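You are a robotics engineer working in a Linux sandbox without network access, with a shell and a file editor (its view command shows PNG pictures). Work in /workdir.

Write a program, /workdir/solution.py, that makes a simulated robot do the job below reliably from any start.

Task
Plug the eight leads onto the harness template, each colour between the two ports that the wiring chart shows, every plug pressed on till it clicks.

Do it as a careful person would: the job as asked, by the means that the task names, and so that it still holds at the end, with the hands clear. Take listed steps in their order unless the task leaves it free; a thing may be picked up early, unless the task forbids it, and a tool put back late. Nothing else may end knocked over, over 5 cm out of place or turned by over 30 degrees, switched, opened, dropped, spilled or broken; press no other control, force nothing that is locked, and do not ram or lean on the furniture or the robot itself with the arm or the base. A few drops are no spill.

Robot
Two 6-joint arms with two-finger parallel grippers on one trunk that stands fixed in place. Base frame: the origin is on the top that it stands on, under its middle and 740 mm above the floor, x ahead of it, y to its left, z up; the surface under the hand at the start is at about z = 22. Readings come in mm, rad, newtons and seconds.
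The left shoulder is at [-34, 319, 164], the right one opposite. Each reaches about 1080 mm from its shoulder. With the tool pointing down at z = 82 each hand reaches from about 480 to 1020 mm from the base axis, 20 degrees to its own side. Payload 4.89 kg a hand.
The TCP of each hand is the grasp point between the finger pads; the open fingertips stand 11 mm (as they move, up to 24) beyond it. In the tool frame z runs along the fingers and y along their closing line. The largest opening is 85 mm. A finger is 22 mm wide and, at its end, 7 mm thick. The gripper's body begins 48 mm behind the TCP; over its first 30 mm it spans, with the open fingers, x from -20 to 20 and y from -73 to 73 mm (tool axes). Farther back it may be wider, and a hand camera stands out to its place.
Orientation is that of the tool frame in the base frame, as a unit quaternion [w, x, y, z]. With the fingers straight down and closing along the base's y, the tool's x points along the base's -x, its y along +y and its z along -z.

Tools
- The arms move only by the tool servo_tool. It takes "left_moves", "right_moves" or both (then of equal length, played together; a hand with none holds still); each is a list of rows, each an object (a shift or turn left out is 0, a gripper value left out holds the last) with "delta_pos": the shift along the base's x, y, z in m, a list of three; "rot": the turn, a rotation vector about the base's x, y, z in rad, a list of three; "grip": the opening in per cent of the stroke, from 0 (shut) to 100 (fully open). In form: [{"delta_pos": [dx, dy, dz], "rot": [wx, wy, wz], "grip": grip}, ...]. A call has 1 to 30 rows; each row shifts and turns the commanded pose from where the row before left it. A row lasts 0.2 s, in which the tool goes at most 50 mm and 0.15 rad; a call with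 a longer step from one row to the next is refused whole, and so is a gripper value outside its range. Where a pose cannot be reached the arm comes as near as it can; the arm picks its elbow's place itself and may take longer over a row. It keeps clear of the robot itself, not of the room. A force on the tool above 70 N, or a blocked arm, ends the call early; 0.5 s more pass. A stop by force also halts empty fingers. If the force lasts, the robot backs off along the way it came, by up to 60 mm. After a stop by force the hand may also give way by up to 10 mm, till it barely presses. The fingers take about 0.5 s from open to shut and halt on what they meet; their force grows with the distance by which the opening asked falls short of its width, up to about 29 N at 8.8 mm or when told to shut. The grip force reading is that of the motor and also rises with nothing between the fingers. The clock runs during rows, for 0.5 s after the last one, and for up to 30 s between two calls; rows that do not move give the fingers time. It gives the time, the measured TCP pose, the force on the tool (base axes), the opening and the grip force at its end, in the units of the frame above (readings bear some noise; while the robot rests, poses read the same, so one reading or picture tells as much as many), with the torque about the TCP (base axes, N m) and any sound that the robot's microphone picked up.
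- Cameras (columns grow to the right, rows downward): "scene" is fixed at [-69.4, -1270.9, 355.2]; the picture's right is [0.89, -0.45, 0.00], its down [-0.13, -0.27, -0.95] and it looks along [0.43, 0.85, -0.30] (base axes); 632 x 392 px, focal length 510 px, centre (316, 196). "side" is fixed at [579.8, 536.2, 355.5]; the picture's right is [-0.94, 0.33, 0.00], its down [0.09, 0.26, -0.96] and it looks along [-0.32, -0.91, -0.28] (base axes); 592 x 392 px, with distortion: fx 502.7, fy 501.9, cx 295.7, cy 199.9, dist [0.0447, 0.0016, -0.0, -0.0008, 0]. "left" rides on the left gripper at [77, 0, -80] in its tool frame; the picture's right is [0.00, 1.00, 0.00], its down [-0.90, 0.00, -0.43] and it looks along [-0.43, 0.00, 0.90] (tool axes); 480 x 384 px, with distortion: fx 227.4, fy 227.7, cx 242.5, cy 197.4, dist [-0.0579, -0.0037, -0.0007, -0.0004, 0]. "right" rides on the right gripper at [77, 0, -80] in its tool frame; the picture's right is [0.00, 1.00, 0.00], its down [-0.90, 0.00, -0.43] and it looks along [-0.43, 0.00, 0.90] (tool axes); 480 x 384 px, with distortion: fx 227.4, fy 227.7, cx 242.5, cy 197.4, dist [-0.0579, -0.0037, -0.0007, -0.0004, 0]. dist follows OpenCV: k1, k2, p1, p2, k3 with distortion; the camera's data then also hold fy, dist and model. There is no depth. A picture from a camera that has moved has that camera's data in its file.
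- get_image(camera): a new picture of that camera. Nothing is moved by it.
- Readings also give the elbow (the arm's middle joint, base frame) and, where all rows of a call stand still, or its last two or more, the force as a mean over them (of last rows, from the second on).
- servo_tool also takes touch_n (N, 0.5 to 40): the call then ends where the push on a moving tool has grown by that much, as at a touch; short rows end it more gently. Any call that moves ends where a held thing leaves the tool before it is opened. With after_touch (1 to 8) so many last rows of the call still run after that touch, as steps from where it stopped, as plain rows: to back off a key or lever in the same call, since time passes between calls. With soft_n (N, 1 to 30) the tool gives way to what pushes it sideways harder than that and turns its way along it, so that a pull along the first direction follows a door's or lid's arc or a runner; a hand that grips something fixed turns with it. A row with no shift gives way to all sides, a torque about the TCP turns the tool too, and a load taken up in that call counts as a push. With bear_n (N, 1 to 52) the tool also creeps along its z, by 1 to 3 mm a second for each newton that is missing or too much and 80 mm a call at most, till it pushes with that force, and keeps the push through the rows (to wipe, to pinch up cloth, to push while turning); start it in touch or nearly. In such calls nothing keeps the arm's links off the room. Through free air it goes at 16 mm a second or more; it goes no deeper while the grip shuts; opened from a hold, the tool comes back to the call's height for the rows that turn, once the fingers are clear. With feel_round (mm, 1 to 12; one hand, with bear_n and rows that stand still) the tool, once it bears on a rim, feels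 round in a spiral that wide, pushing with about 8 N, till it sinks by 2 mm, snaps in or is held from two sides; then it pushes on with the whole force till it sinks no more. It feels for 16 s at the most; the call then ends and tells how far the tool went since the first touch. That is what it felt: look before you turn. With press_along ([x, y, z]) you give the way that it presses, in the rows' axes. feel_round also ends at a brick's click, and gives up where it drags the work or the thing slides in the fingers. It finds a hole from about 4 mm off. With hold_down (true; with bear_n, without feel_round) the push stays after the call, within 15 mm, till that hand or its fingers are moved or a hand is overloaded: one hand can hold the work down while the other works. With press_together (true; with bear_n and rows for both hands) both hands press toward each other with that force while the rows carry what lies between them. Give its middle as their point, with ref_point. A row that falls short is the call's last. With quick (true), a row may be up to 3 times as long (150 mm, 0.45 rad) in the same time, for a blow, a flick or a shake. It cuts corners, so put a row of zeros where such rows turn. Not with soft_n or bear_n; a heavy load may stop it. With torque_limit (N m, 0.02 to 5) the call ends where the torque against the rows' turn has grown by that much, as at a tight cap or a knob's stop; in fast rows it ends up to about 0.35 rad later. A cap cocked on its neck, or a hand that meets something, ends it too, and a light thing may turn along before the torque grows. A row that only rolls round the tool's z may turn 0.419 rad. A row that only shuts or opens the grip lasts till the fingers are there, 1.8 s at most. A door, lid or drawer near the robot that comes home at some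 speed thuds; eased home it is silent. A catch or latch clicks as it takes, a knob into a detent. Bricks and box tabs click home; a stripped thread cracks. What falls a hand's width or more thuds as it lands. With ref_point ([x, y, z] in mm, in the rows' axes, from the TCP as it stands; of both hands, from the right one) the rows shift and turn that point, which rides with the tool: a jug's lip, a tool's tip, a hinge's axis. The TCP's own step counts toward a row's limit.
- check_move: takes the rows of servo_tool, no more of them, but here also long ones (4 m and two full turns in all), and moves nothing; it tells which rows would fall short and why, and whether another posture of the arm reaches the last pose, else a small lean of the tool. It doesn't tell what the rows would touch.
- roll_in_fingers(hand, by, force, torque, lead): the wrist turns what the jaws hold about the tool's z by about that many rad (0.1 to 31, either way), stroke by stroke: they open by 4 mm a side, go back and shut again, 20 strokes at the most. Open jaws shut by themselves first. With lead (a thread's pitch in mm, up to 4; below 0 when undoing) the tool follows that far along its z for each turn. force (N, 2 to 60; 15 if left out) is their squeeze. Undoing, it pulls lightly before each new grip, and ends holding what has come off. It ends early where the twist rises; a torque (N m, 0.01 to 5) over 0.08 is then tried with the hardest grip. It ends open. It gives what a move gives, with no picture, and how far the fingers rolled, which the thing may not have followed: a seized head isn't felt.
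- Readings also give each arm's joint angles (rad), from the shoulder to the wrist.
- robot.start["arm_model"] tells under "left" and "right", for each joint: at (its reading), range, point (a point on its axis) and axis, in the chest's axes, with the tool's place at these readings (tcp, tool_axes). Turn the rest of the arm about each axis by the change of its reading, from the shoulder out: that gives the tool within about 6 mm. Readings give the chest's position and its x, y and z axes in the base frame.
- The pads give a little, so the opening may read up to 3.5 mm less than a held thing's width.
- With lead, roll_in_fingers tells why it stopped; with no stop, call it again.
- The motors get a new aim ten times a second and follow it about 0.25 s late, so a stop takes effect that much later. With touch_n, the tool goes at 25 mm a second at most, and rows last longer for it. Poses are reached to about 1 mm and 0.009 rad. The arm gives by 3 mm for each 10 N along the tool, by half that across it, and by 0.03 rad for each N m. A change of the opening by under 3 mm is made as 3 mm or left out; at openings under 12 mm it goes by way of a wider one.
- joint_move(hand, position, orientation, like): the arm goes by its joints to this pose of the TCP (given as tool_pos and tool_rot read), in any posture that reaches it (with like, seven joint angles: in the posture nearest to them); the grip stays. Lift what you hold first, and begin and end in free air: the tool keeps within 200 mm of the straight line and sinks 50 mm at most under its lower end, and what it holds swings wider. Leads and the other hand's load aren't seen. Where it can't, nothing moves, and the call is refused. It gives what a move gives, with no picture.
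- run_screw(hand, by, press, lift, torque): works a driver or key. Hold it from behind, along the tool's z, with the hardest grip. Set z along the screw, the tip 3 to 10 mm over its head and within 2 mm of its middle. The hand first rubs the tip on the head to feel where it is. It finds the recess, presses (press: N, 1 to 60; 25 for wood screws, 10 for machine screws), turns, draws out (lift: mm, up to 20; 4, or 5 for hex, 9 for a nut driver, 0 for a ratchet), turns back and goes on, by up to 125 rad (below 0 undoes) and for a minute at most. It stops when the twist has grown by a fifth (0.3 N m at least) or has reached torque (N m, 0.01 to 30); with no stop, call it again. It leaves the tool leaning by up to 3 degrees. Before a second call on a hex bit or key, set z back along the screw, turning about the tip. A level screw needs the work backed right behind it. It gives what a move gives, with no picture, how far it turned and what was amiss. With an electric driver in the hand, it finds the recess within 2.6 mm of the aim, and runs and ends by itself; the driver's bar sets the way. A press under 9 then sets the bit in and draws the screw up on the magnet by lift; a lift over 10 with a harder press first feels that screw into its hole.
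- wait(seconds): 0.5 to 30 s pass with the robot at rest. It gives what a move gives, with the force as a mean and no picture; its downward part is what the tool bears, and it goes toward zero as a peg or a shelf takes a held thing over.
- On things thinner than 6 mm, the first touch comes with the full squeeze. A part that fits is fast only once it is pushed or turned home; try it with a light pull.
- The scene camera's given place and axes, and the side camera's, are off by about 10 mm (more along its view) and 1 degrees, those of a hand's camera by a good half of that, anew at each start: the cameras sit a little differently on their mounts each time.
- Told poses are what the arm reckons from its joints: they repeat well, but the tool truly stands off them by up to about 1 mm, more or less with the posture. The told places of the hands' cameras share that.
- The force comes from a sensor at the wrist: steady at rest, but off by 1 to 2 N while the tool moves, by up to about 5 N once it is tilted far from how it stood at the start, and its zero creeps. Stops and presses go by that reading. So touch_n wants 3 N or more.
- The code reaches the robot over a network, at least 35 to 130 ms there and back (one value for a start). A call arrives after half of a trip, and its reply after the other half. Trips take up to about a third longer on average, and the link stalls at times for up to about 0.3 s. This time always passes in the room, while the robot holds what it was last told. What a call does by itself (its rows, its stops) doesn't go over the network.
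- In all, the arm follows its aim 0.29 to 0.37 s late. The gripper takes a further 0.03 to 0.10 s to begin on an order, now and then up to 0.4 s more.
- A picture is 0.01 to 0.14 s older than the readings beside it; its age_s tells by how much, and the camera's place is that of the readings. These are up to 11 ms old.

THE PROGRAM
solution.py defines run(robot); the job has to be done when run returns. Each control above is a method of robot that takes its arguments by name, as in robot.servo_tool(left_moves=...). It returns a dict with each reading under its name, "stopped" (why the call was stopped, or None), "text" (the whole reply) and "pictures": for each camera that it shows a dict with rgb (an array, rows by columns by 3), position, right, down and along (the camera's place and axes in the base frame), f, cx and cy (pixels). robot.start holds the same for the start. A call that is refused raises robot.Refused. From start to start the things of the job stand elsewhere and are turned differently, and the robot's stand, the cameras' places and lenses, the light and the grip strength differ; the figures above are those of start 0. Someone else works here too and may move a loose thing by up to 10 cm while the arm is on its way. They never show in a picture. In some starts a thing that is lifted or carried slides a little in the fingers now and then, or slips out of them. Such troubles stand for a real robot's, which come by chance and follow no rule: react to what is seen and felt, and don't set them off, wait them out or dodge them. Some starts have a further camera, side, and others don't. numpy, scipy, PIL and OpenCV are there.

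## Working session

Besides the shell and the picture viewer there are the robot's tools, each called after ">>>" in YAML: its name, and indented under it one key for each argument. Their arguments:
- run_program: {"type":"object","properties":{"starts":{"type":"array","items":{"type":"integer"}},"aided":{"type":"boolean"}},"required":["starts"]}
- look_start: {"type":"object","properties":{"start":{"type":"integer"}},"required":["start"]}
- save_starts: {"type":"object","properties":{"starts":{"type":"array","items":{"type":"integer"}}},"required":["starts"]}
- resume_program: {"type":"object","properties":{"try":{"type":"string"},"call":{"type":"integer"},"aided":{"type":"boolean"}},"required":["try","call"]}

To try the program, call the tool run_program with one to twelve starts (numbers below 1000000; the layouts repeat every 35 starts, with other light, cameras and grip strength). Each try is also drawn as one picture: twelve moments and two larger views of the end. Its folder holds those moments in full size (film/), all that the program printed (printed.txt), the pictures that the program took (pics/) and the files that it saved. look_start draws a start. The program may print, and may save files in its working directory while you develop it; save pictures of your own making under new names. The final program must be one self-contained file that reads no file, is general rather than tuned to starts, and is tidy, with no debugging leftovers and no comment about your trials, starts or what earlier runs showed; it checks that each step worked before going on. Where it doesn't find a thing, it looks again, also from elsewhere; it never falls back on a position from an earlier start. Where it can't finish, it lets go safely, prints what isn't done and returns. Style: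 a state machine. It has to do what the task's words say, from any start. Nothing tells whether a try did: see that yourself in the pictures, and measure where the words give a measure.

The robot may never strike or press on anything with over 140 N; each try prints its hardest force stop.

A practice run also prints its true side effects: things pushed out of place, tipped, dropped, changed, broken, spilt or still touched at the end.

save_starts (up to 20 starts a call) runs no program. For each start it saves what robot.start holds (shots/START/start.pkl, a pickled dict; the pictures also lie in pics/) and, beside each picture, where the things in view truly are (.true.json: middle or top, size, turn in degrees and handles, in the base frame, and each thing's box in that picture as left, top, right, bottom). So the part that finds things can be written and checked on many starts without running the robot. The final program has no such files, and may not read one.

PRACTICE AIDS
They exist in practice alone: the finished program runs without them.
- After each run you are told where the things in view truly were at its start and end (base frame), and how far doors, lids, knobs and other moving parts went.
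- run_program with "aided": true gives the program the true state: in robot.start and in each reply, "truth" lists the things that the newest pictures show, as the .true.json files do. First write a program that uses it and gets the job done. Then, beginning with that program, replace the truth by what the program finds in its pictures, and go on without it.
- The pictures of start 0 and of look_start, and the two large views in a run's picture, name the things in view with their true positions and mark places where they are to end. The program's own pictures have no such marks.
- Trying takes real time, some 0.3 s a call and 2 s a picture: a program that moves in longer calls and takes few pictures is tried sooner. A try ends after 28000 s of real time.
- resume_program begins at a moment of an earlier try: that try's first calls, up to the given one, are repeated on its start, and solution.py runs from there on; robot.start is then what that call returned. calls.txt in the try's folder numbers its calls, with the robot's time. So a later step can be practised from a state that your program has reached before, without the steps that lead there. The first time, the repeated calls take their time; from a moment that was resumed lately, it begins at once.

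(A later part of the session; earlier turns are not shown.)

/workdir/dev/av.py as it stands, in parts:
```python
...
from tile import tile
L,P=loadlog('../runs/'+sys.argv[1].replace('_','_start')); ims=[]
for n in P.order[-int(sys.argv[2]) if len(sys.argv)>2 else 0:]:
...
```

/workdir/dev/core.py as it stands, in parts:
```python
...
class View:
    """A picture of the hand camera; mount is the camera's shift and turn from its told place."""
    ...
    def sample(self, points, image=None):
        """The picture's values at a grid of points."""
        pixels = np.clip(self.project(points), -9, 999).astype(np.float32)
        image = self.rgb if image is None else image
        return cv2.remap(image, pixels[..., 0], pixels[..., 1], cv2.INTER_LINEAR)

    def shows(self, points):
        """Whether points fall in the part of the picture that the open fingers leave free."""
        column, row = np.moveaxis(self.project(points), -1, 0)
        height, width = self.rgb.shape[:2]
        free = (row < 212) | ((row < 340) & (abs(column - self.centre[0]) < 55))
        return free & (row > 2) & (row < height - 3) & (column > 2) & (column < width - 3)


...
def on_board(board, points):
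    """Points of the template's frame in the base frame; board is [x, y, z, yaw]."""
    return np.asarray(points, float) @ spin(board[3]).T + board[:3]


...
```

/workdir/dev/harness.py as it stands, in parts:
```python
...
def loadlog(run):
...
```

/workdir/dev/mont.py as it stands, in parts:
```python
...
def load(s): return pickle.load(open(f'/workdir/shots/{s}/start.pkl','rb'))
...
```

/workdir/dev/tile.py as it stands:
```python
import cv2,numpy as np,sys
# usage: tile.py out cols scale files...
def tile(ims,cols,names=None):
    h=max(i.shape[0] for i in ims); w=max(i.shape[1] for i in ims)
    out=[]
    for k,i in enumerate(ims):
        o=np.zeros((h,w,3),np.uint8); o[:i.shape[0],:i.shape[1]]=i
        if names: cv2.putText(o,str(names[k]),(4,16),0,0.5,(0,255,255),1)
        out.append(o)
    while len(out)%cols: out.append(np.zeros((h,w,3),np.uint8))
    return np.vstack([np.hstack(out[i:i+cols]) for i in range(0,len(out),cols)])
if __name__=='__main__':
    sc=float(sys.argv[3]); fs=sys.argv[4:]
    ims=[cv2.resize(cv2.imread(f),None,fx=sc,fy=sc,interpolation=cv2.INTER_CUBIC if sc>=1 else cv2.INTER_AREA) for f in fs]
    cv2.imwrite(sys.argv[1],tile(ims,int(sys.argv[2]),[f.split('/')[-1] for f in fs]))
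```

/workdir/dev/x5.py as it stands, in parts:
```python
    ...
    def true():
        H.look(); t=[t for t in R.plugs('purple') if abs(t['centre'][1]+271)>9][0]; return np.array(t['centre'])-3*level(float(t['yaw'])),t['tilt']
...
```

View /workdir/dev/a.png

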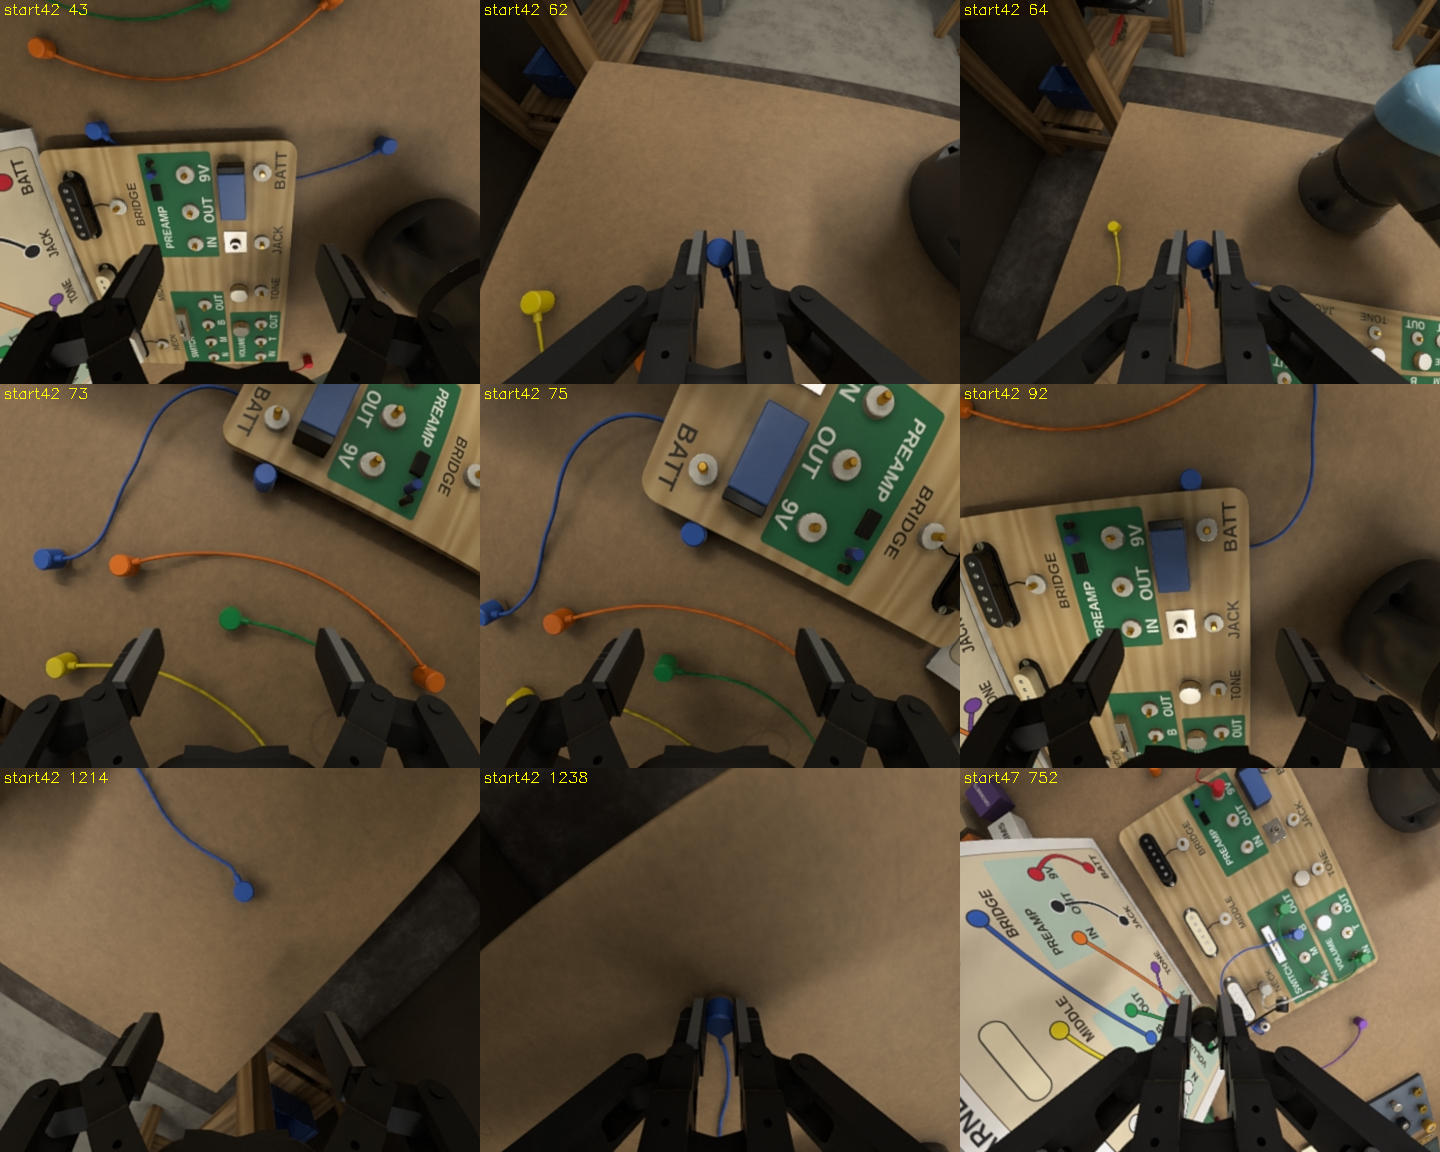

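```bash
cd /workdir/dev; cat > k4.py <<'E'
from harness import loadlog
from core import *
from tile import tile
import glob
best=[]
for run in ('018_start42','018_start47','018_start51','018_start46'):
    L,P=loadlog('../runs/'+run); board,mount,bal=[e for e in L if e[0]=='cal'][0][2]
    for e in L:
        if e[0]!='pic': continue
        d=dict(e[2]); d['rgb']=np.zeros((384,480,3),np.uint8); v=View(d,mount)
        for sx,sy in ((-131,-186),(-131,186),(132,-186),(132,186)):
          for face in 'xy':
            s=np.arange(-10,70,.25); z=np.arange(28,-6,-.25)
            S,Z=np.meshgrid(s,z)
            pts=np.stack([sx-np.sign(sx)*S,sy+0*S,Z-board[2]],-1) if face=='y' else np.stack([sx+0*S,sy-np.sign(sy)*S,Z-board[2]],-1)
            c=on_board(board,pts[::20,::40]); n=np.array([0,np.sign(sy),0]) if face=='y' else np.array([np.sign(sx),0,0])
            if v.shows(c).all() and (((c-v.eye)@v.axes[:,2])>30).all():
                w=v.eye-c.mean((0,1)); best.append((w@n/np.linalg.norm(w)**2*(w@n)/np.linalg.norm(w),run,e[1],sx,sy,face,on_board(board,pts),mount))
    best=sorted(best,key=lambda b:-b[0])[:12]
ims=[]
for q,run,n,sx,sy,face,pts,mount in best:
    L,P=loadlog('../runs/'+run); im=View(P[n],mount).sample(pts)[:,:,::-1].astype(float); im=(255*(im/255)**.6).astype(np.uint8)
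    for z in (0,8,16,22): cv2.line(im,(0,int((28-z)*4)),(15,int((28-z)*4)),(0,255,255),1)
    cv2.putText(im,f'{run[9:]} {n} {sx} {sy} {face}',(30,12),0,.45,(0,255,255)); ims.append(im)
cv2.imwrite('a.png',tile(ims,4))
E
python k4.py; python - <<'E'
import json,glob
for s in range(20):
    T=json.load(open(glob.glob(f'/workdir/shots/{s}/pics/*scene.true.json')[0])); T=T if isinstance(T,list) else T.get('things',T)
    print(s,[(t['name'][:-5],[int(x) for x in t.get('middle',t.get('centre'))[:2]]) for t in T if t['name'].endswith('lead') and t.get('middle',t.get('centre'))[1]>-600 and t.get('middle',t.get('centre'))[1]<-170])
E
```

```text
0 []
1 [('blue', [280, -575])]
2 [('orange', [323, -598])]
3 []
4 [('blue', [246, -574]), ('green', [418, -588])]
5 []
6 [('blue', [324, -554])]
7 [('blue', [296, -538])]
8 [('blue', [255, -576])]
9 [('blue', [323, -541])]
10 [('blue', [298, -570])]
11 []
12 [('white', [217, -178])]
13 [('orange', [341, -569])]
14 [('blue', [351, -573])]
15 []
16 [('blue', [435, -579])]
17 []
18 []
19 []
```

View /workdir/dev/a.png

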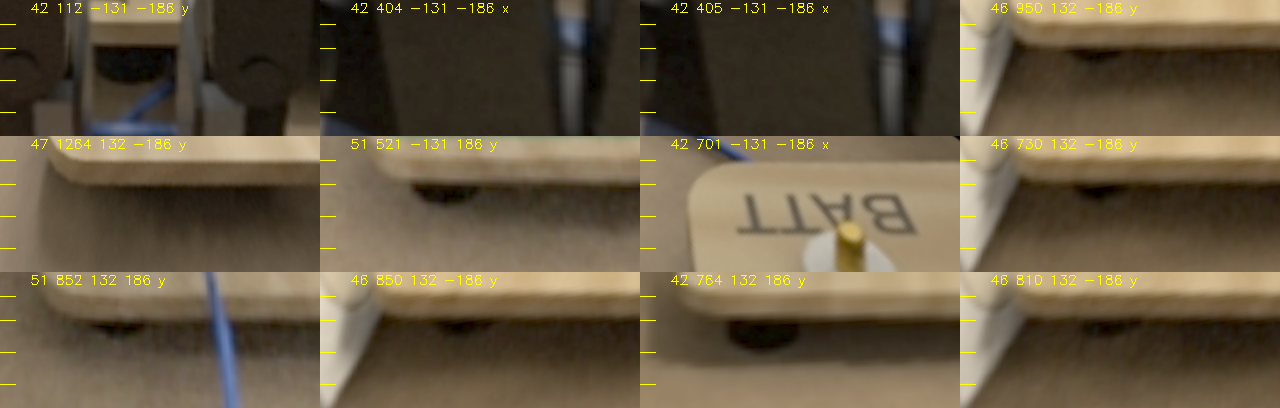

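```bash
cd /workdir; ls; ls dev dev/parts; wc -l dev/parts/*; cat dev/stub.py; cat dev/x7.py
```

```text
dev
pics
runs
shots
solution.py
start0
dev:
H.npy
__pycache__
a.png
av.py
b.png
b108.png
b65.png
ba0.py
build.py
cal010.pkl
cal_all.py
cam.py
ch1.py
cm.py
cm2.py
cm3.py
cm4.py
col.py
core.py
crops.py
crops2.py
dry.py
e1.py
e2.py
e3.py
e4.py
e5.py
e6.py
e7.py
e8.py
ed.py
ex.py
f1.py
f2.py
f3.py
f4.py
f5.py
final.py
final_solution.py
fs.py
harness.py
hv.py
k1.py
k2.py
k3.py
k4.py
kin.py
lib.py
m0.png
m1.png
m16.png
m2.png
mont.py
mv.py
parts
parts_017
pv.py
q0.pkl
q1.py
reg.py
sn2.py
snaps.py
st1.py
st2.py
stereo.py
stub.py
t1.py
t10.py
t11.py
t12.py
t13.py
t14.py
t15.py
t16.py
t17.py
t18.py
t19.py
t2.py
t20.py
t21.py
t22.py
t23.py
t24.out
t24.py
t3.py
t4.py
t5.py
t6.py
t7.py
t8.py
t9.py
tile.py
tr.py
viz.py
wk.py
x1.py
x2.py
x3.py
x4.py
x5.py
x6.py
x7.py
xp.py
xv.py
zv.py

dev/parts:
p1_base.py
p2_colour.py
p3_board.py
p4_arm.py
p5_look.py
p6_plan.py
p7_job.py
   157 dev/parts/p1_base.py
   272 dev/parts/p2_colour.py
   183 dev/parts/p3_board.py
   279 dev/parts/p4_arm.py
   275 dev/parts/p5_look.py
   344 dev/parts/p6_plan.py
   474 dev/parts/p7_job.py
  1984 total
import os; os.environ['OMP_NUM_THREADS']=os.environ['OPENBLAS_NUM_THREADS']='1'
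import sys; sys.path.insert(0,'/workdir/dev')
import core, harness
run=harness.guarded(core.run)
import sys; sys.path.insert(0,"/workdir/dev")
from xp import *
WIG=()
def go(R):
    J=revive(R,'018_46',274); H=J.hand; g=J.grasp; plug=J.plan.plug; lead=J.lead
    ax=tool_axes(g.pose); piv=(plug.at(18)-g.pose[:3])@ax+[0,0,3]
    def at(p,yaw,pitch): return np.r_[p-tool_axes([0,0,0,yaw,pitch])@piv,yaw,pitch]
    def say(t): H.look(); print(t,R.n,H.pose,H.force,H.width,(H.reply['stopped'] or '')[:60],[(t.get('tilt'),t['yaw']) for t in R.plugs('purple')][0])
    out=level(115.); A=lead.anchor*[1,1,0]; yaw=115-180+88.
    def flat(r):
        spot=A+r*out
        H.move(at(spot+UP*25,yaw,64),speed=60,rest=2)
        H.move(at(spot+UP*15,yaw,64),speed=12,touch_n=3)
        H.send([{}]*3+[{'delta_pos':list(level(yaw)*0.0015)}]*6,bear_n=9,press_along=[0,0,-1]); say('drag')
    H.move(at(A+170*out+UP*45,yaw,64),speed=100); flat(170)
    H.move(at(A+185*out+UP*44,yaw,64),speed=60,rest=3); say('before')
    H.move(at(A+240*out+UP*44,yaw,64),speed=8,touch_n=3); H.send([{}]*3); say('taut')
    tip,a=H.measured(); r=np.linalg.norm((tip+a@piv-A)[:2]); print('r',r,lead.length)
    for w in WIG:
        H.move(at(A+(r-2-14*(1-np.cos(np.radians(w))))*out+UP*44,yaw+w,64),speed=60,rest=1); say('wig')
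    flat(r-14)
    H.grip(26); say('open')
    H.move(shifted(H.pose,32*UP),speed=25,rest=2); say('lifted')
    H.move([215,-60,80,yaw,20],opening=85,rest=2); say('view')
run=harness.guarded(go)
```

```bash
cd /workdir/dev/parts; cat p1_base.py p4_arm.py
```

```text
"""Plugs the eight leads onto the harness template as the wiring chart shows.

Lengths are in mm, angles in degrees unless a name says otherwise, places in the base frame.
The right hand does the work and its camera the looking; the left hand keeps out of the way.
A pose is [x, y, z, yaw, pitch] of the point midway between the shut fingertips.
"""
import contextlib
import itertools
from dataclasses import dataclass, field
from enum import Enum, auto

import cv2
import numpy as np
from scipy.ndimage import gaussian_filter1d, map_coordinates
from scipy.optimize import brentq, least_squares, linear_sum_assignment
from scipy.spatial.transform import Rotation

# ---------------------------------------------------------------- the things

# Template, in its own frame: origin in the middle of its top, x toward the pickups.
PORTS = {
    "battery": (-96, -156), "jack": (-96, -72), "tone": (-96, 6),
    "volume out": (-96, 72), "volume t": (-96, 114), "volume in": (-96, 156),
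    "preamp 9v": (-20, -156), "preamp out": (-20, -114), "preamp in": (-20, -72),
    "switch out": (-20, 30), "switch b": (-20, 72), "switch m": (-20, 114), "switch n": (-20, 156),
    "bridge": (58, -122), "middle": (58, 0), "neck": (58, 122),
}
OUTLINE = (-131, 132, -186, 186)
PANELS = [(-124, -52, 50, 178), (-46, 26, 8, 178), (-46, 26, -178, -50)]
PARTS = [(-80, -52, -167, -109), (-80, -53, -86, -57), (-78, -54, -6, 18), (-78, -54, 66, 90),
         (7, 21, 40, 102), (7, 20, -172, -127),
         (87, 113, -164, -80), (87, 113, -42, 42), (87, 113, 80, 164)]
LEVER = (10, 18, 66, 76)
BOARD_TOP, PARTS_TOP, LEVER_TOP = 22.0, 41.0, 52.0
DISC_RADIUS, DISC_TOP, PIN_TOP = 9.0, 26.0, 34.1

# Plug: heights count from its mouth; the cord leaves it sideways through a stub.
RADIUS, HEIGHT, COLLAR_RADIUS, COLLAR_HEIGHT = 8.0, 20.0, 7.0, 4.0
BODY_MIDDLE = (HEIGHT + COLLAR_HEIGHT) / 2
STUB_HEIGHT, STUB_RADIUS, STUB_REACH, CORD_RADIUS = 13.0, 2.3, 14.0, 1.3

# Lead: how much longer it is than its ports are apart, how far out its hanging end swings from the held one,
# and how far that end is dragged to stand it up.
SLACK, OVERHANG, DRAG = 108.0, 37.0, 30.0

# Gripper.
TIP, STROKE, FINGER_HALF_WIDTH, FINGER_THICKNESS = 24.3, 85.0, 11.0, 7.0
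UP = np.array([0.0, 0.0, 1.0])

RELEASE = 26.0                             # the opening that lets go of a plug
HOVER = 36.0                               # the height of a plug's mouth over its port before it goes on
PUSH, HARDEST_PUSH = 32.0, 48.0            # N: on a plug in the fingers, and on its top
PATIENCE, ALL_PATIENCE = 12, 50            # the setbacks after which a lead is left, and the whole job
TUNE = {"gap": 0.5, "finals": (74, 66)}
PARKED = np.array([400.0, 400.0, 380.0])   # where the left hand waits


# ---------------------------------------------------------------- geometry

def unit(v):
    return v / (np.linalg.norm(v, axis=-1, keepdims=True) + 1e-9)


def wrap(angle):
    return (angle + 180.0) % 360.0 - 180.0


def heading(v):
    return np.degrees(np.arctan2(v[..., 1], v[..., 0]))


def level(angle):
    """The horizontal unit vector with that heading."""
    a = np.radians(angle)
    return np.stack([np.cos(a), np.sin(a), np.zeros_like(a)], -1)


def spin(angle):
    return Rotation.from_euler("z", angle, degrees=True).as_matrix()


def tool_axes(pose):
    """Columns x, y, z of the tool. With pitch above 0 the wrist leans toward the yaw's heading."""
    pose = np.asarray(pose, float)
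    ahead, pitch = level(pose[..., 3]), np.radians(pose[..., 4:5])
    return np.stack([-ahead * np.cos(pitch) + UP * np.sin(pitch), np.cross(UP, ahead),
                     -ahead * np.sin(pitch) - UP * np.cos(pitch)], -1)


def shifted(pose, by):
    return np.r_[pose[:3] + by, pose[3:]]


def segment_distance(points, a, b):
    along = b - a
    share = np.clip(((points - a) * along).sum(-1) / ((along * along).sum(-1) + 1e-9), 0, 1)
    return np.linalg.norm(points - a - share[..., None] * along, axis=-1)


def ramp(value, low, high):
    return np.clip((value - low) / (high - low), 0, 1)


def disc(radius):
    r = int(np.ceil(radius))
    return (np.hypot(*np.mgrid[-r:r + 1, -r:r + 1]) <= radius + 0.01).astype(np.uint8)


class View:
    """A picture of the hand camera; mount is the camera's shift and turn from its told place."""

    def __init__(self, picture, mount=None):
        self.picture, self.rgb = picture, picture["rgb"]
        u, _, vt = np.linalg.svd(np.array([picture[k] for k in ("right", "down", "along")], float).T)
        mount = np.zeros(6) if mount is None else mount
        self.eye = np.array(picture["position"], float) + u @ vt @ mount[:3]
        self.axes = u @ vt @ Rotation.from_rotvec(mount[3:]).as_matrix()
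        self.focal = np.array([picture["f"], picture.get("fy", picture["f"])])
        self.centre = np.array([picture["cx"], picture["cy"]])
        self.lens = np.array(picture.get("dist", np.zeros(5)), float)

    def _bend(self, p):
        k1, k2, p1, p2, k3 = self.lens
        x, y = p[..., 0], p[..., 1]
        r2 = np.minimum(x * x + y * y, 3.0)
        gain = 1 + r2 * (k1 + r2 * (k2 + r2 * k3))
        return np.stack([x * gain + 2 * p1 * x * y + p2 * (r2 + 2 * x * x),
                         y * gain + 2 * p2 * x * y + p1 * (r2 + 2 * y * y)], -1)

    def project(self, points):
        c = (np.asarray(points, float) - self.eye) @ self.axes
        return self._bend(c[..., :2] / np.maximum(c[..., 2:], 1e-3)) * self.focal + self.centre

    def ray(self, pixels):
        bent = (np.asarray(pixels, float) - self.centre) / self.focal
        p = bent
        for _ in range(10):
            p = p + bent - self._bend(p)
        return unit(np.concatenate([p, np.ones_like(p[..., :1])], -1) @ self.axes.T)

    def at_height(self, pixels, z):
        ray = self.ray(pixels)
        return self.eye + ray * (z - self.eye[2]) / ray[..., 2:]

    def sample(self, points, image=None):
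        """The picture's values at a grid of points."""
        pixels = np.clip(self.project(points), -9, 999).astype(np.float32)
        image = self.rgb if image is None else image
        return cv2.remap(image, pixels[..., 0], pixels[..., 1], cv2.INTER_LINEAR)

    def shows(self, points):
        """Whether points fall in the part of the picture that the open fingers leave free."""
        column, row = np.moveaxis(self.project(points), -1, 0)
        height, width = self.rgb.shape[:2]
        free = (row < 212) | ((row < 340) & (abs(column - self.centre[0]) < 55))
        return free & (row > 2) & (row < height - 3) & (column > 2) & (column < width - 3)


# ---------------------------------------------------------------- the arm and the room

UPPER_ARM, FOREARM, WRIST_SIDE, WRIST_LINK, WRIST_BACK = 425.0, 392.0, 133.5, 100.0, 242.0
CAMERA = np.array([77.0, 0.0, -80.0 - TIP])
# The mast on the trunk and the parked left arm, as rods: one end, the other end, the distance to keep.
TRUNK = [((-15, 0, 0), (-150, 0, 900), 54), ((106, 290, 0), (-85, 220, 540), 135)]


def hand_points(opening):
    """Points over the hand's surface, in tool axes from the fingertips."""
    inner = opening / 2
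    outer = inner + FINGER_THICKNESS
    rings = [(0, 11, inner), (0, 11, outer), (-5, 9, outer + 6), (-15, 10, outer + 6), (-28, 11, outer + 6),
             (-38, 12, outer + 12), (-52, 18, max(outer + 26, 48)), (-72, 20, 64 + opening / 9),
             (-100, 22, 64 + opening / 9)]
    points = [(x * half, side * y, z) for z, half, y in rings for side in (-1, 1) for x in (-1, -0.5, 0, 0.5, 1)]
    points += [(x * 21, y, -72) for x in (-1, 1) for y in (-35, 0, 35)]
    points += [(*(out[:2] * r), z) for z, r in ((-100, 36), (-140, 48), (-190, 42), (-235, 46))
               for out in level(np.arange(0, 360, 45.0))]
    points += [CAMERA + (x, y, z) for x, z in ((-13, -4), (15, 9), (26, -16), (0, -28)) for y in (-16, 16)]
    return np.array(points, float)


class Arm:
    """Joint angles of the right arm at poses, and how far it then stays from itself."""

    def __init__(self, start):
        model = start["arm_model"]["right"]
        self.shoulder = np.array(start["chest position"], float) + model["point"][0]
        self.limits = np.array(model["range"], float)[[0, 1, 3, 4, 5, 6]]

    def bearing(self, point):
        """The yaw at which the last joint is about in the middle of its range."""
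        away = point[..., :2] - self.shoulder[:2]
        side = WRIST_SIDE / np.maximum(np.linalg.norm(away, axis=-1), 240)
        return heading(away) - np.degrees(np.arcsin(side))

    def solve(self, poses):
        """Gives the joints' least margin (rad), the least margin to the arm itself, and the wrist's balls."""
        axes, tips = tool_axes(poses), poses[:, :3] - self.shoulder
        tool_x, tool_y, tool_z = np.moveaxis(axes, -1, 0)
        wrist = tips - (WRIST_BACK + TIP) * tool_z
        radius = np.linalg.norm(wrist[:, :2], axis=1)
        first = np.radians(heading(wrist)) - np.arcsin(WRIST_SIDE / np.maximum(radius, WRIST_SIDE))
        out = level(np.degrees(first))
        side = np.cross(UP, out)
        link = unit(np.cross(tool_z, side))
        knuckle = wrist - WRIST_LINK * link
        x, z = (knuckle * out).sum(1), knuckle[:, 2]
        bend = np.clip((x * x + z * z - UPPER_ARM ** 2 - FOREARM ** 2) / (2 * UPPER_ARM * FOREARM), -1, 1)
        third = np.arccos(bend)
        second = np.pi / 2 - np.arctan2(z, x) - np.arctan2(FOREARM * np.sin(third), UPPER_ARM + FOREARM * bend)
        fourth = np.arctan2(link[:, 2], (link * out).sum(1)) + second + third
        fifth = np.arccos(np.clip((tool_z * side).sum(1), -1, 1))
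        nominal = np.degrees(first) - poses[:, 3]
        sixth = np.degrees(np.arctan2((link * tool_y).sum(1), -(link * tool_x).sum(1)))
        joints = np.stack([first, second, third, fourth, fifth, np.radians(nominal + wrap(sixth - nominal))], 1)
        slack = np.minimum(joints - self.limits[:, 0], self.limits[:, 1] - joints).min(1)
        slack = np.minimum(slack, np.minimum(np.sin(fifth) - 0.4, (radius - 165) / 100))

        joint = 138 * side
        elbow = joint + UPPER_ARM * (out * np.sin(second)[:, None] + UP * np.cos(second)[:, None])
        local = np.array([(0, s * y, z) for s in (-1, 1) for y, z in ((48, -24), (60, -59), (60, -89))]
                         + [(82, 0, -115), (0, 0, -114), (0, 0, -170), (0, 0, -229)], float)
        balls = np.stack([knuckle, knuckle - 60 * side, knuckle - 127 * side], 1)
        parts = np.concatenate([tips[:, None] + local @ np.swapaxes(axes, 1, 2), balls], 1)
        sizes = np.array([42] * 6 + [42, 85, 85, 85] + [90] * 3)
        gaps = [segment_distance(parts, a[:, None], b[:, None]) - sizes - r for a, b, r in (
            (0 * joint - UP * self.shoulder[2], 0 * joint, 62), (0 * joint, joint, 60), (joint, elbow, 55))]
        gaps.append(segment_distance(parts[:, :10], (elbow - 131 * side)[:, None], balls[:, 2:]) - sizes[:10] - 34)
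        balls = np.concatenate([wrist[:, None], balls], 1)
        rods = [(joint, elbow, 50), (elbow + 9 * side, elbow - 111 * side, 55), (elbow - 131 * side, balls[:, 3], 38),
                (balls[:, 1], balls[:, 3], 40), (wrist, tips - 60 * tool_z, 45)]
        for a, b, size in rods:
            points = np.linspace(a, b, 8, axis=1) + self.shoulder
            gaps += [segment_distance(points, np.array(foot), np.array(top)) - size - r for foot, top, r in TRUNK]
        return slack, np.hstack(gaps).min(1), balls + self.shoulder


class Room:
    """What stands on the bench, as maps of the distance to things of a few heights."""
    BOX, STEP = (-60, 800, -1000, 320), 1.5

    def __init__(self):
        self.grid = box_grid(self.BOX, self.STEP)
        self.layers, self.planes = {}, []

    def cells(self, points):
        index = np.rint((points[..., :2] - (self.BOX[0], self.BOX[2])) / self.STEP).astype(int)
        return tuple(np.clip(index[..., k], 0, self.grid.shape[k] - 1) for k in (0, 1))

    def distances(self, mask):
        cells = np.minimum(cv2.distanceTransform((~mask).astype(np.uint8), cv2.DIST_L2, 5), 400)
        return (cells - 0.5) * self.STEP

    def put(self, name, top, mask):
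        self.layers[name] = top, self.distances(mask)

    def put_posts(self, name, top, radius, places):
        mask = np.zeros(self.grid.shape[:2], bool)
        if len(places):
            mask[self.cells(np.array(places))] = True
        self.layers[name] = top, self.distances(mask) + self.STEP / 2 - radius

    def put_board(self, board):
        local = (self.grid - board[:3]) @ spin(board[3])
        self.put("board", BOARD_TOP, in_box(local, OUTLINE))
        self.put("parts", PARTS_TOP, np.any([in_box(local, p) for p in PARTS], 0))
        self.put("lever", LEVER_TOP, in_box(local, LEVER))

    def beside(self, name, points):
        """Level distance of points from the things of one map."""
        return self.layers[name][1][self.cells(points)]

    def gap(self, points, skip=()):
        """Distance of points from the nearest thing; below 0 inside one. The bench itself is left out."""
        cells, gap = self.cells(points), np.full(points.shape[:-1], 300.0)
        for name, (top, layer) in self.layers.items():
            if name not in skip:
                beside, above = layer[cells], points[..., 2] - top
                gap = np.minimum(gap, np.where((beside > 0) & (above > 0), np.hypot(beside, above),
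                                               np.maximum(beside, above)))
        for solid in self.planes:
            gap = np.minimum(gap, np.max([points @ normal - offset for normal, offset in solid], 0))
        return gap


class Stuck(Exception):
    """A step did not go as planned; the state machine looks again and goes on."""


class Hand:
    """Moves the right hand along ways that are checked against the arm and the room."""

    def __init__(self, robot):
        self.robot, self.reply = robot, robot.start
        self.arm, self.room = Arm(robot.start), Room()
        self.mount, self.opening = np.zeros(6), STROKE
        self.clicks = self.pops = 0
        self.pose = np.zeros(5)
        self.pose[3] = self.arm.bearing(np.array(self.reply["right_tool_pos"], float))
        self.follow()

    def measured(self):
        w, x, y, z = self.reply["right_tool_rot"]
        axes = Rotation.from_quat([x, y, z, w]).as_matrix()
        return np.array(self.reply["right_tool_pos"], float) + TIP * axes[:, 2], axes

    def follow(self):
        """Takes the measured pose for the commanded one, as the robot does after a stop."""
        tip, self.axes = self.measured()
        yaw = self.pose[3] + wrap(heading(self.axes[:, 1]) - 90 - self.pose[3])
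        self.pose = np.r_[tip, yaw, np.degrees(np.arctan2(self.axes[2, 0], -self.axes[2, 2]))]

    @property
    def force(self):
        return np.array(self.reply.get("right_mean force", self.reply["right_contact_force"]), float)

    @property
    def width(self):
        return self.reply["right_opening"]

    def nearest_turn(self, place, yaw):
        """That yaw as the last joint can take it at that place."""
        middle = self.arm.bearing(place)
        return middle + wrap(yaw - middle)

    def margin(self, poses, opening, skip=()):
        """The room (mm) left around the hand and arm at each pose; below 0 the pose is not to be taken."""
        poses = np.atleast_2d(poses)
        slack, own, balls = self.arm.solve(poses)
        local = hand_points(opening)
        points = poses[:, None, :3] + local @ np.swapaxes(tool_axes(poses), 1, 2)
        allowance = np.clip(-local[:, 2] * 0.06 - 1, 0, 8)
        bench = np.where(local[:, 2] < -20, points[..., 2], 300 * points[..., 2])
        gap = np.minimum(self.room.gap(points, skip), bench) - allowance
        wrist = np.minimum(self.room.gap(balls, skip), balls[..., 2]) - 68
        return np.min([gap.min(1), wrist.min(1), own, (slack - 0.06) * 100], 0)

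    def leeway(self, poses, force):
        """The room (mm) that the arm has from itself when it pushes down from these poses with that force."""
        slack, own, _ = self.arm.solve(np.array(poses) - [0, 0, 0.33 * force + 4, 0, 0])
        return np.minimum(own, (slack - 0.06) * 100)

    def steps(self, way, speed=240.0, rate=40.0):
        """The poses of the rows that follow a way at that many mm/s and degrees/s."""
        poses = []
        for a, b in zip(way, way[1:]):
            angle = np.hypot(*(b - a)[3:])
            travel = np.linalg.norm((b - a)[:3]) + np.radians(angle) * TIP
            poses += list(np.linspace(a, b, int(max(travel / speed, angle / rate) / 0.2) + 2)[1:])
        return np.array(poses)

    def listen(self, reply):
        sounds = " ".join(line for line in reply["text"].splitlines() if "heard" in line)
        self.clicks += sounds.count("snap")
        self.pops += sounds.count("pop")
        return reply

    def send(self, rows, **options):
        self.reply = self.listen(self.robot.servo_tool(right_moves=rows, **options))
        if self.reply["stopped"] or "bear_n" in options:
            self.follow()
        return self.reply["stopped"]

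    def move(self, *way, speed=240.0, rate=40.0, opening=None, rest=0, **options):
        """Follows the way unchecked. Only a touch that was asked for may stop it; tells whether one did."""
        poses = self.steps([self.pose] + [np.array(p, float) for p in way], speed, rate)
        # The force reading shifts as the tool turns, so a call that feels for a touch turns by little.
        turned = np.cumsum(np.hypot(*np.diff(np.vstack([self.pose, poses]), axis=0)[:, 3:].T)) * ("touch_n" in options)
        parts = [part for run in np.split(poses, np.flatnonzero(np.diff(turned // 35)) + 1)
                 for part in np.array_split(run, -(-len(run) // 26))]
        for part in parts:
            rows = []
            for pose in part:
                axes = tool_axes(pose)
                shift = pose[:3] - self.pose[:3] - TIP * (axes - self.axes)[:, 2]
                rows.append({"delta_pos": list(shift / 1000),
                             "rot": list(Rotation.from_matrix(axes @ self.axes.T).as_rotvec())})
                self.pose, self.axes = pose, axes
            if opening is not None:
                rows[0]["grip"], self.opening, opening = 100 * opening / STROKE, opening, None
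            stopped = self.send(rows + [{}] * rest * (part is parts[-1]), **options)
            if stopped and "as much as was asked" in stopped:
                return True
            if stopped:
                raise Stuck(stopped)
        tip, axes = self.measured()
        off = np.linalg.norm(tip - self.pose[:3]) + 50 * np.linalg.norm(axes - self.axes)
        if rest or off > 25:
            self.follow()
        if off > 25:
            raise Stuck("the arm fell short")
        return False

    def grip(self, opening):
        self.opening = min(opening, STROKE)
        self.send([{"grip": 100 * self.opening / STROKE}])

    def shut(self, gently):
        """Shuts the fingers; gently, it goes by small steps, in case they meet something that stands fast."""
        openings = [*np.arange(self.opening - 3.5, RADIUS, -3.5)] * int(gently) + [0.0]
        self.opening = 0.0
        self.send([{"grip": 100 * opening / STROKE} for opening in openings])

    def look(self):
        return View(self.listen(self.robot.get_image(camera="right"))["pictures"]["right"], self.mount)

    def route(self, goal, opening, lowest=70.0, over_board=None):
        """The shortest clear way to a pose by up, across and down, by way of one more pose if need be."""
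        here, ways = self.pose, [[]]
        middle = (here + goal) / 2
        outward = unit((middle[:3] - self.arm.shoulder) * [1, 1, 0])
        for height in (lowest, lowest + 30, lowest + 80, lowest + 150):
            a, b = (np.r_[p[:2], max(p[2], height), p[3:]] for p in (here, goal))
            ways.append([a, b])
            for out, pitch in itertools.product((0, 40, 90, 160, -60), (middle[4], 0, 25)):
                via = np.r_[(a + b)[:3] / 2 + out * outward, middle[3], pitch]
                ways += [[a, via, b], [a, np.r_[via[:3], a[3], pitch], np.r_[via[:3], b[3], pitch], b]]
        for out, pitch in itertools.product((40, 90, 160), (0, 25)):
            a, b = (np.r_[p[:3] + out * unit((p[:3] - self.arm.shoulder) * [1, 1, 0]), p[3:]] for p in (here, goal))
            a[2], b[2] = max(a[2], lowest), max(b[2], lowest)
            ways.append([a, np.r_[a[:4], pitch], np.r_[b[:4], pitch], b])
        ways = [self.steps([here] + way + [goal], 60, 25) for way in ways], ways
        ends = self.margin([here, goal], opening)
        for poses, way in sorted(zip(*ways), key=lambda pair: len(pair[0])):
            near = [np.linalg.norm(poses[:, :3] - p[:3], axis=1) + np.hypot(*(poses - p)[:, 3:].T) for p in (here, goal)]
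            need = np.minimum(5, np.minimum(ends[0] - 1 + near[0] / 12, ends[1] - 1 + near[1] / 12))
            if over_board and (poses[self.room.beside("board", poses) < 0, 2] < over_board).any():
                continue
            if (self.margin(poses, opening) >= need).all():
                return [p for p, before in zip(way + [goal], [here] + way) if abs(p - before).max() > 1e-6] or [goal]
        raise Stuck("no clear way")

    def travel(self, goal, opening=None, lowest=70.0, **options):
        width = max(self.width, opening or 0)
        return self.move(*self.route(np.array(goal, float), width, lowest), opening=opening, **options)
```

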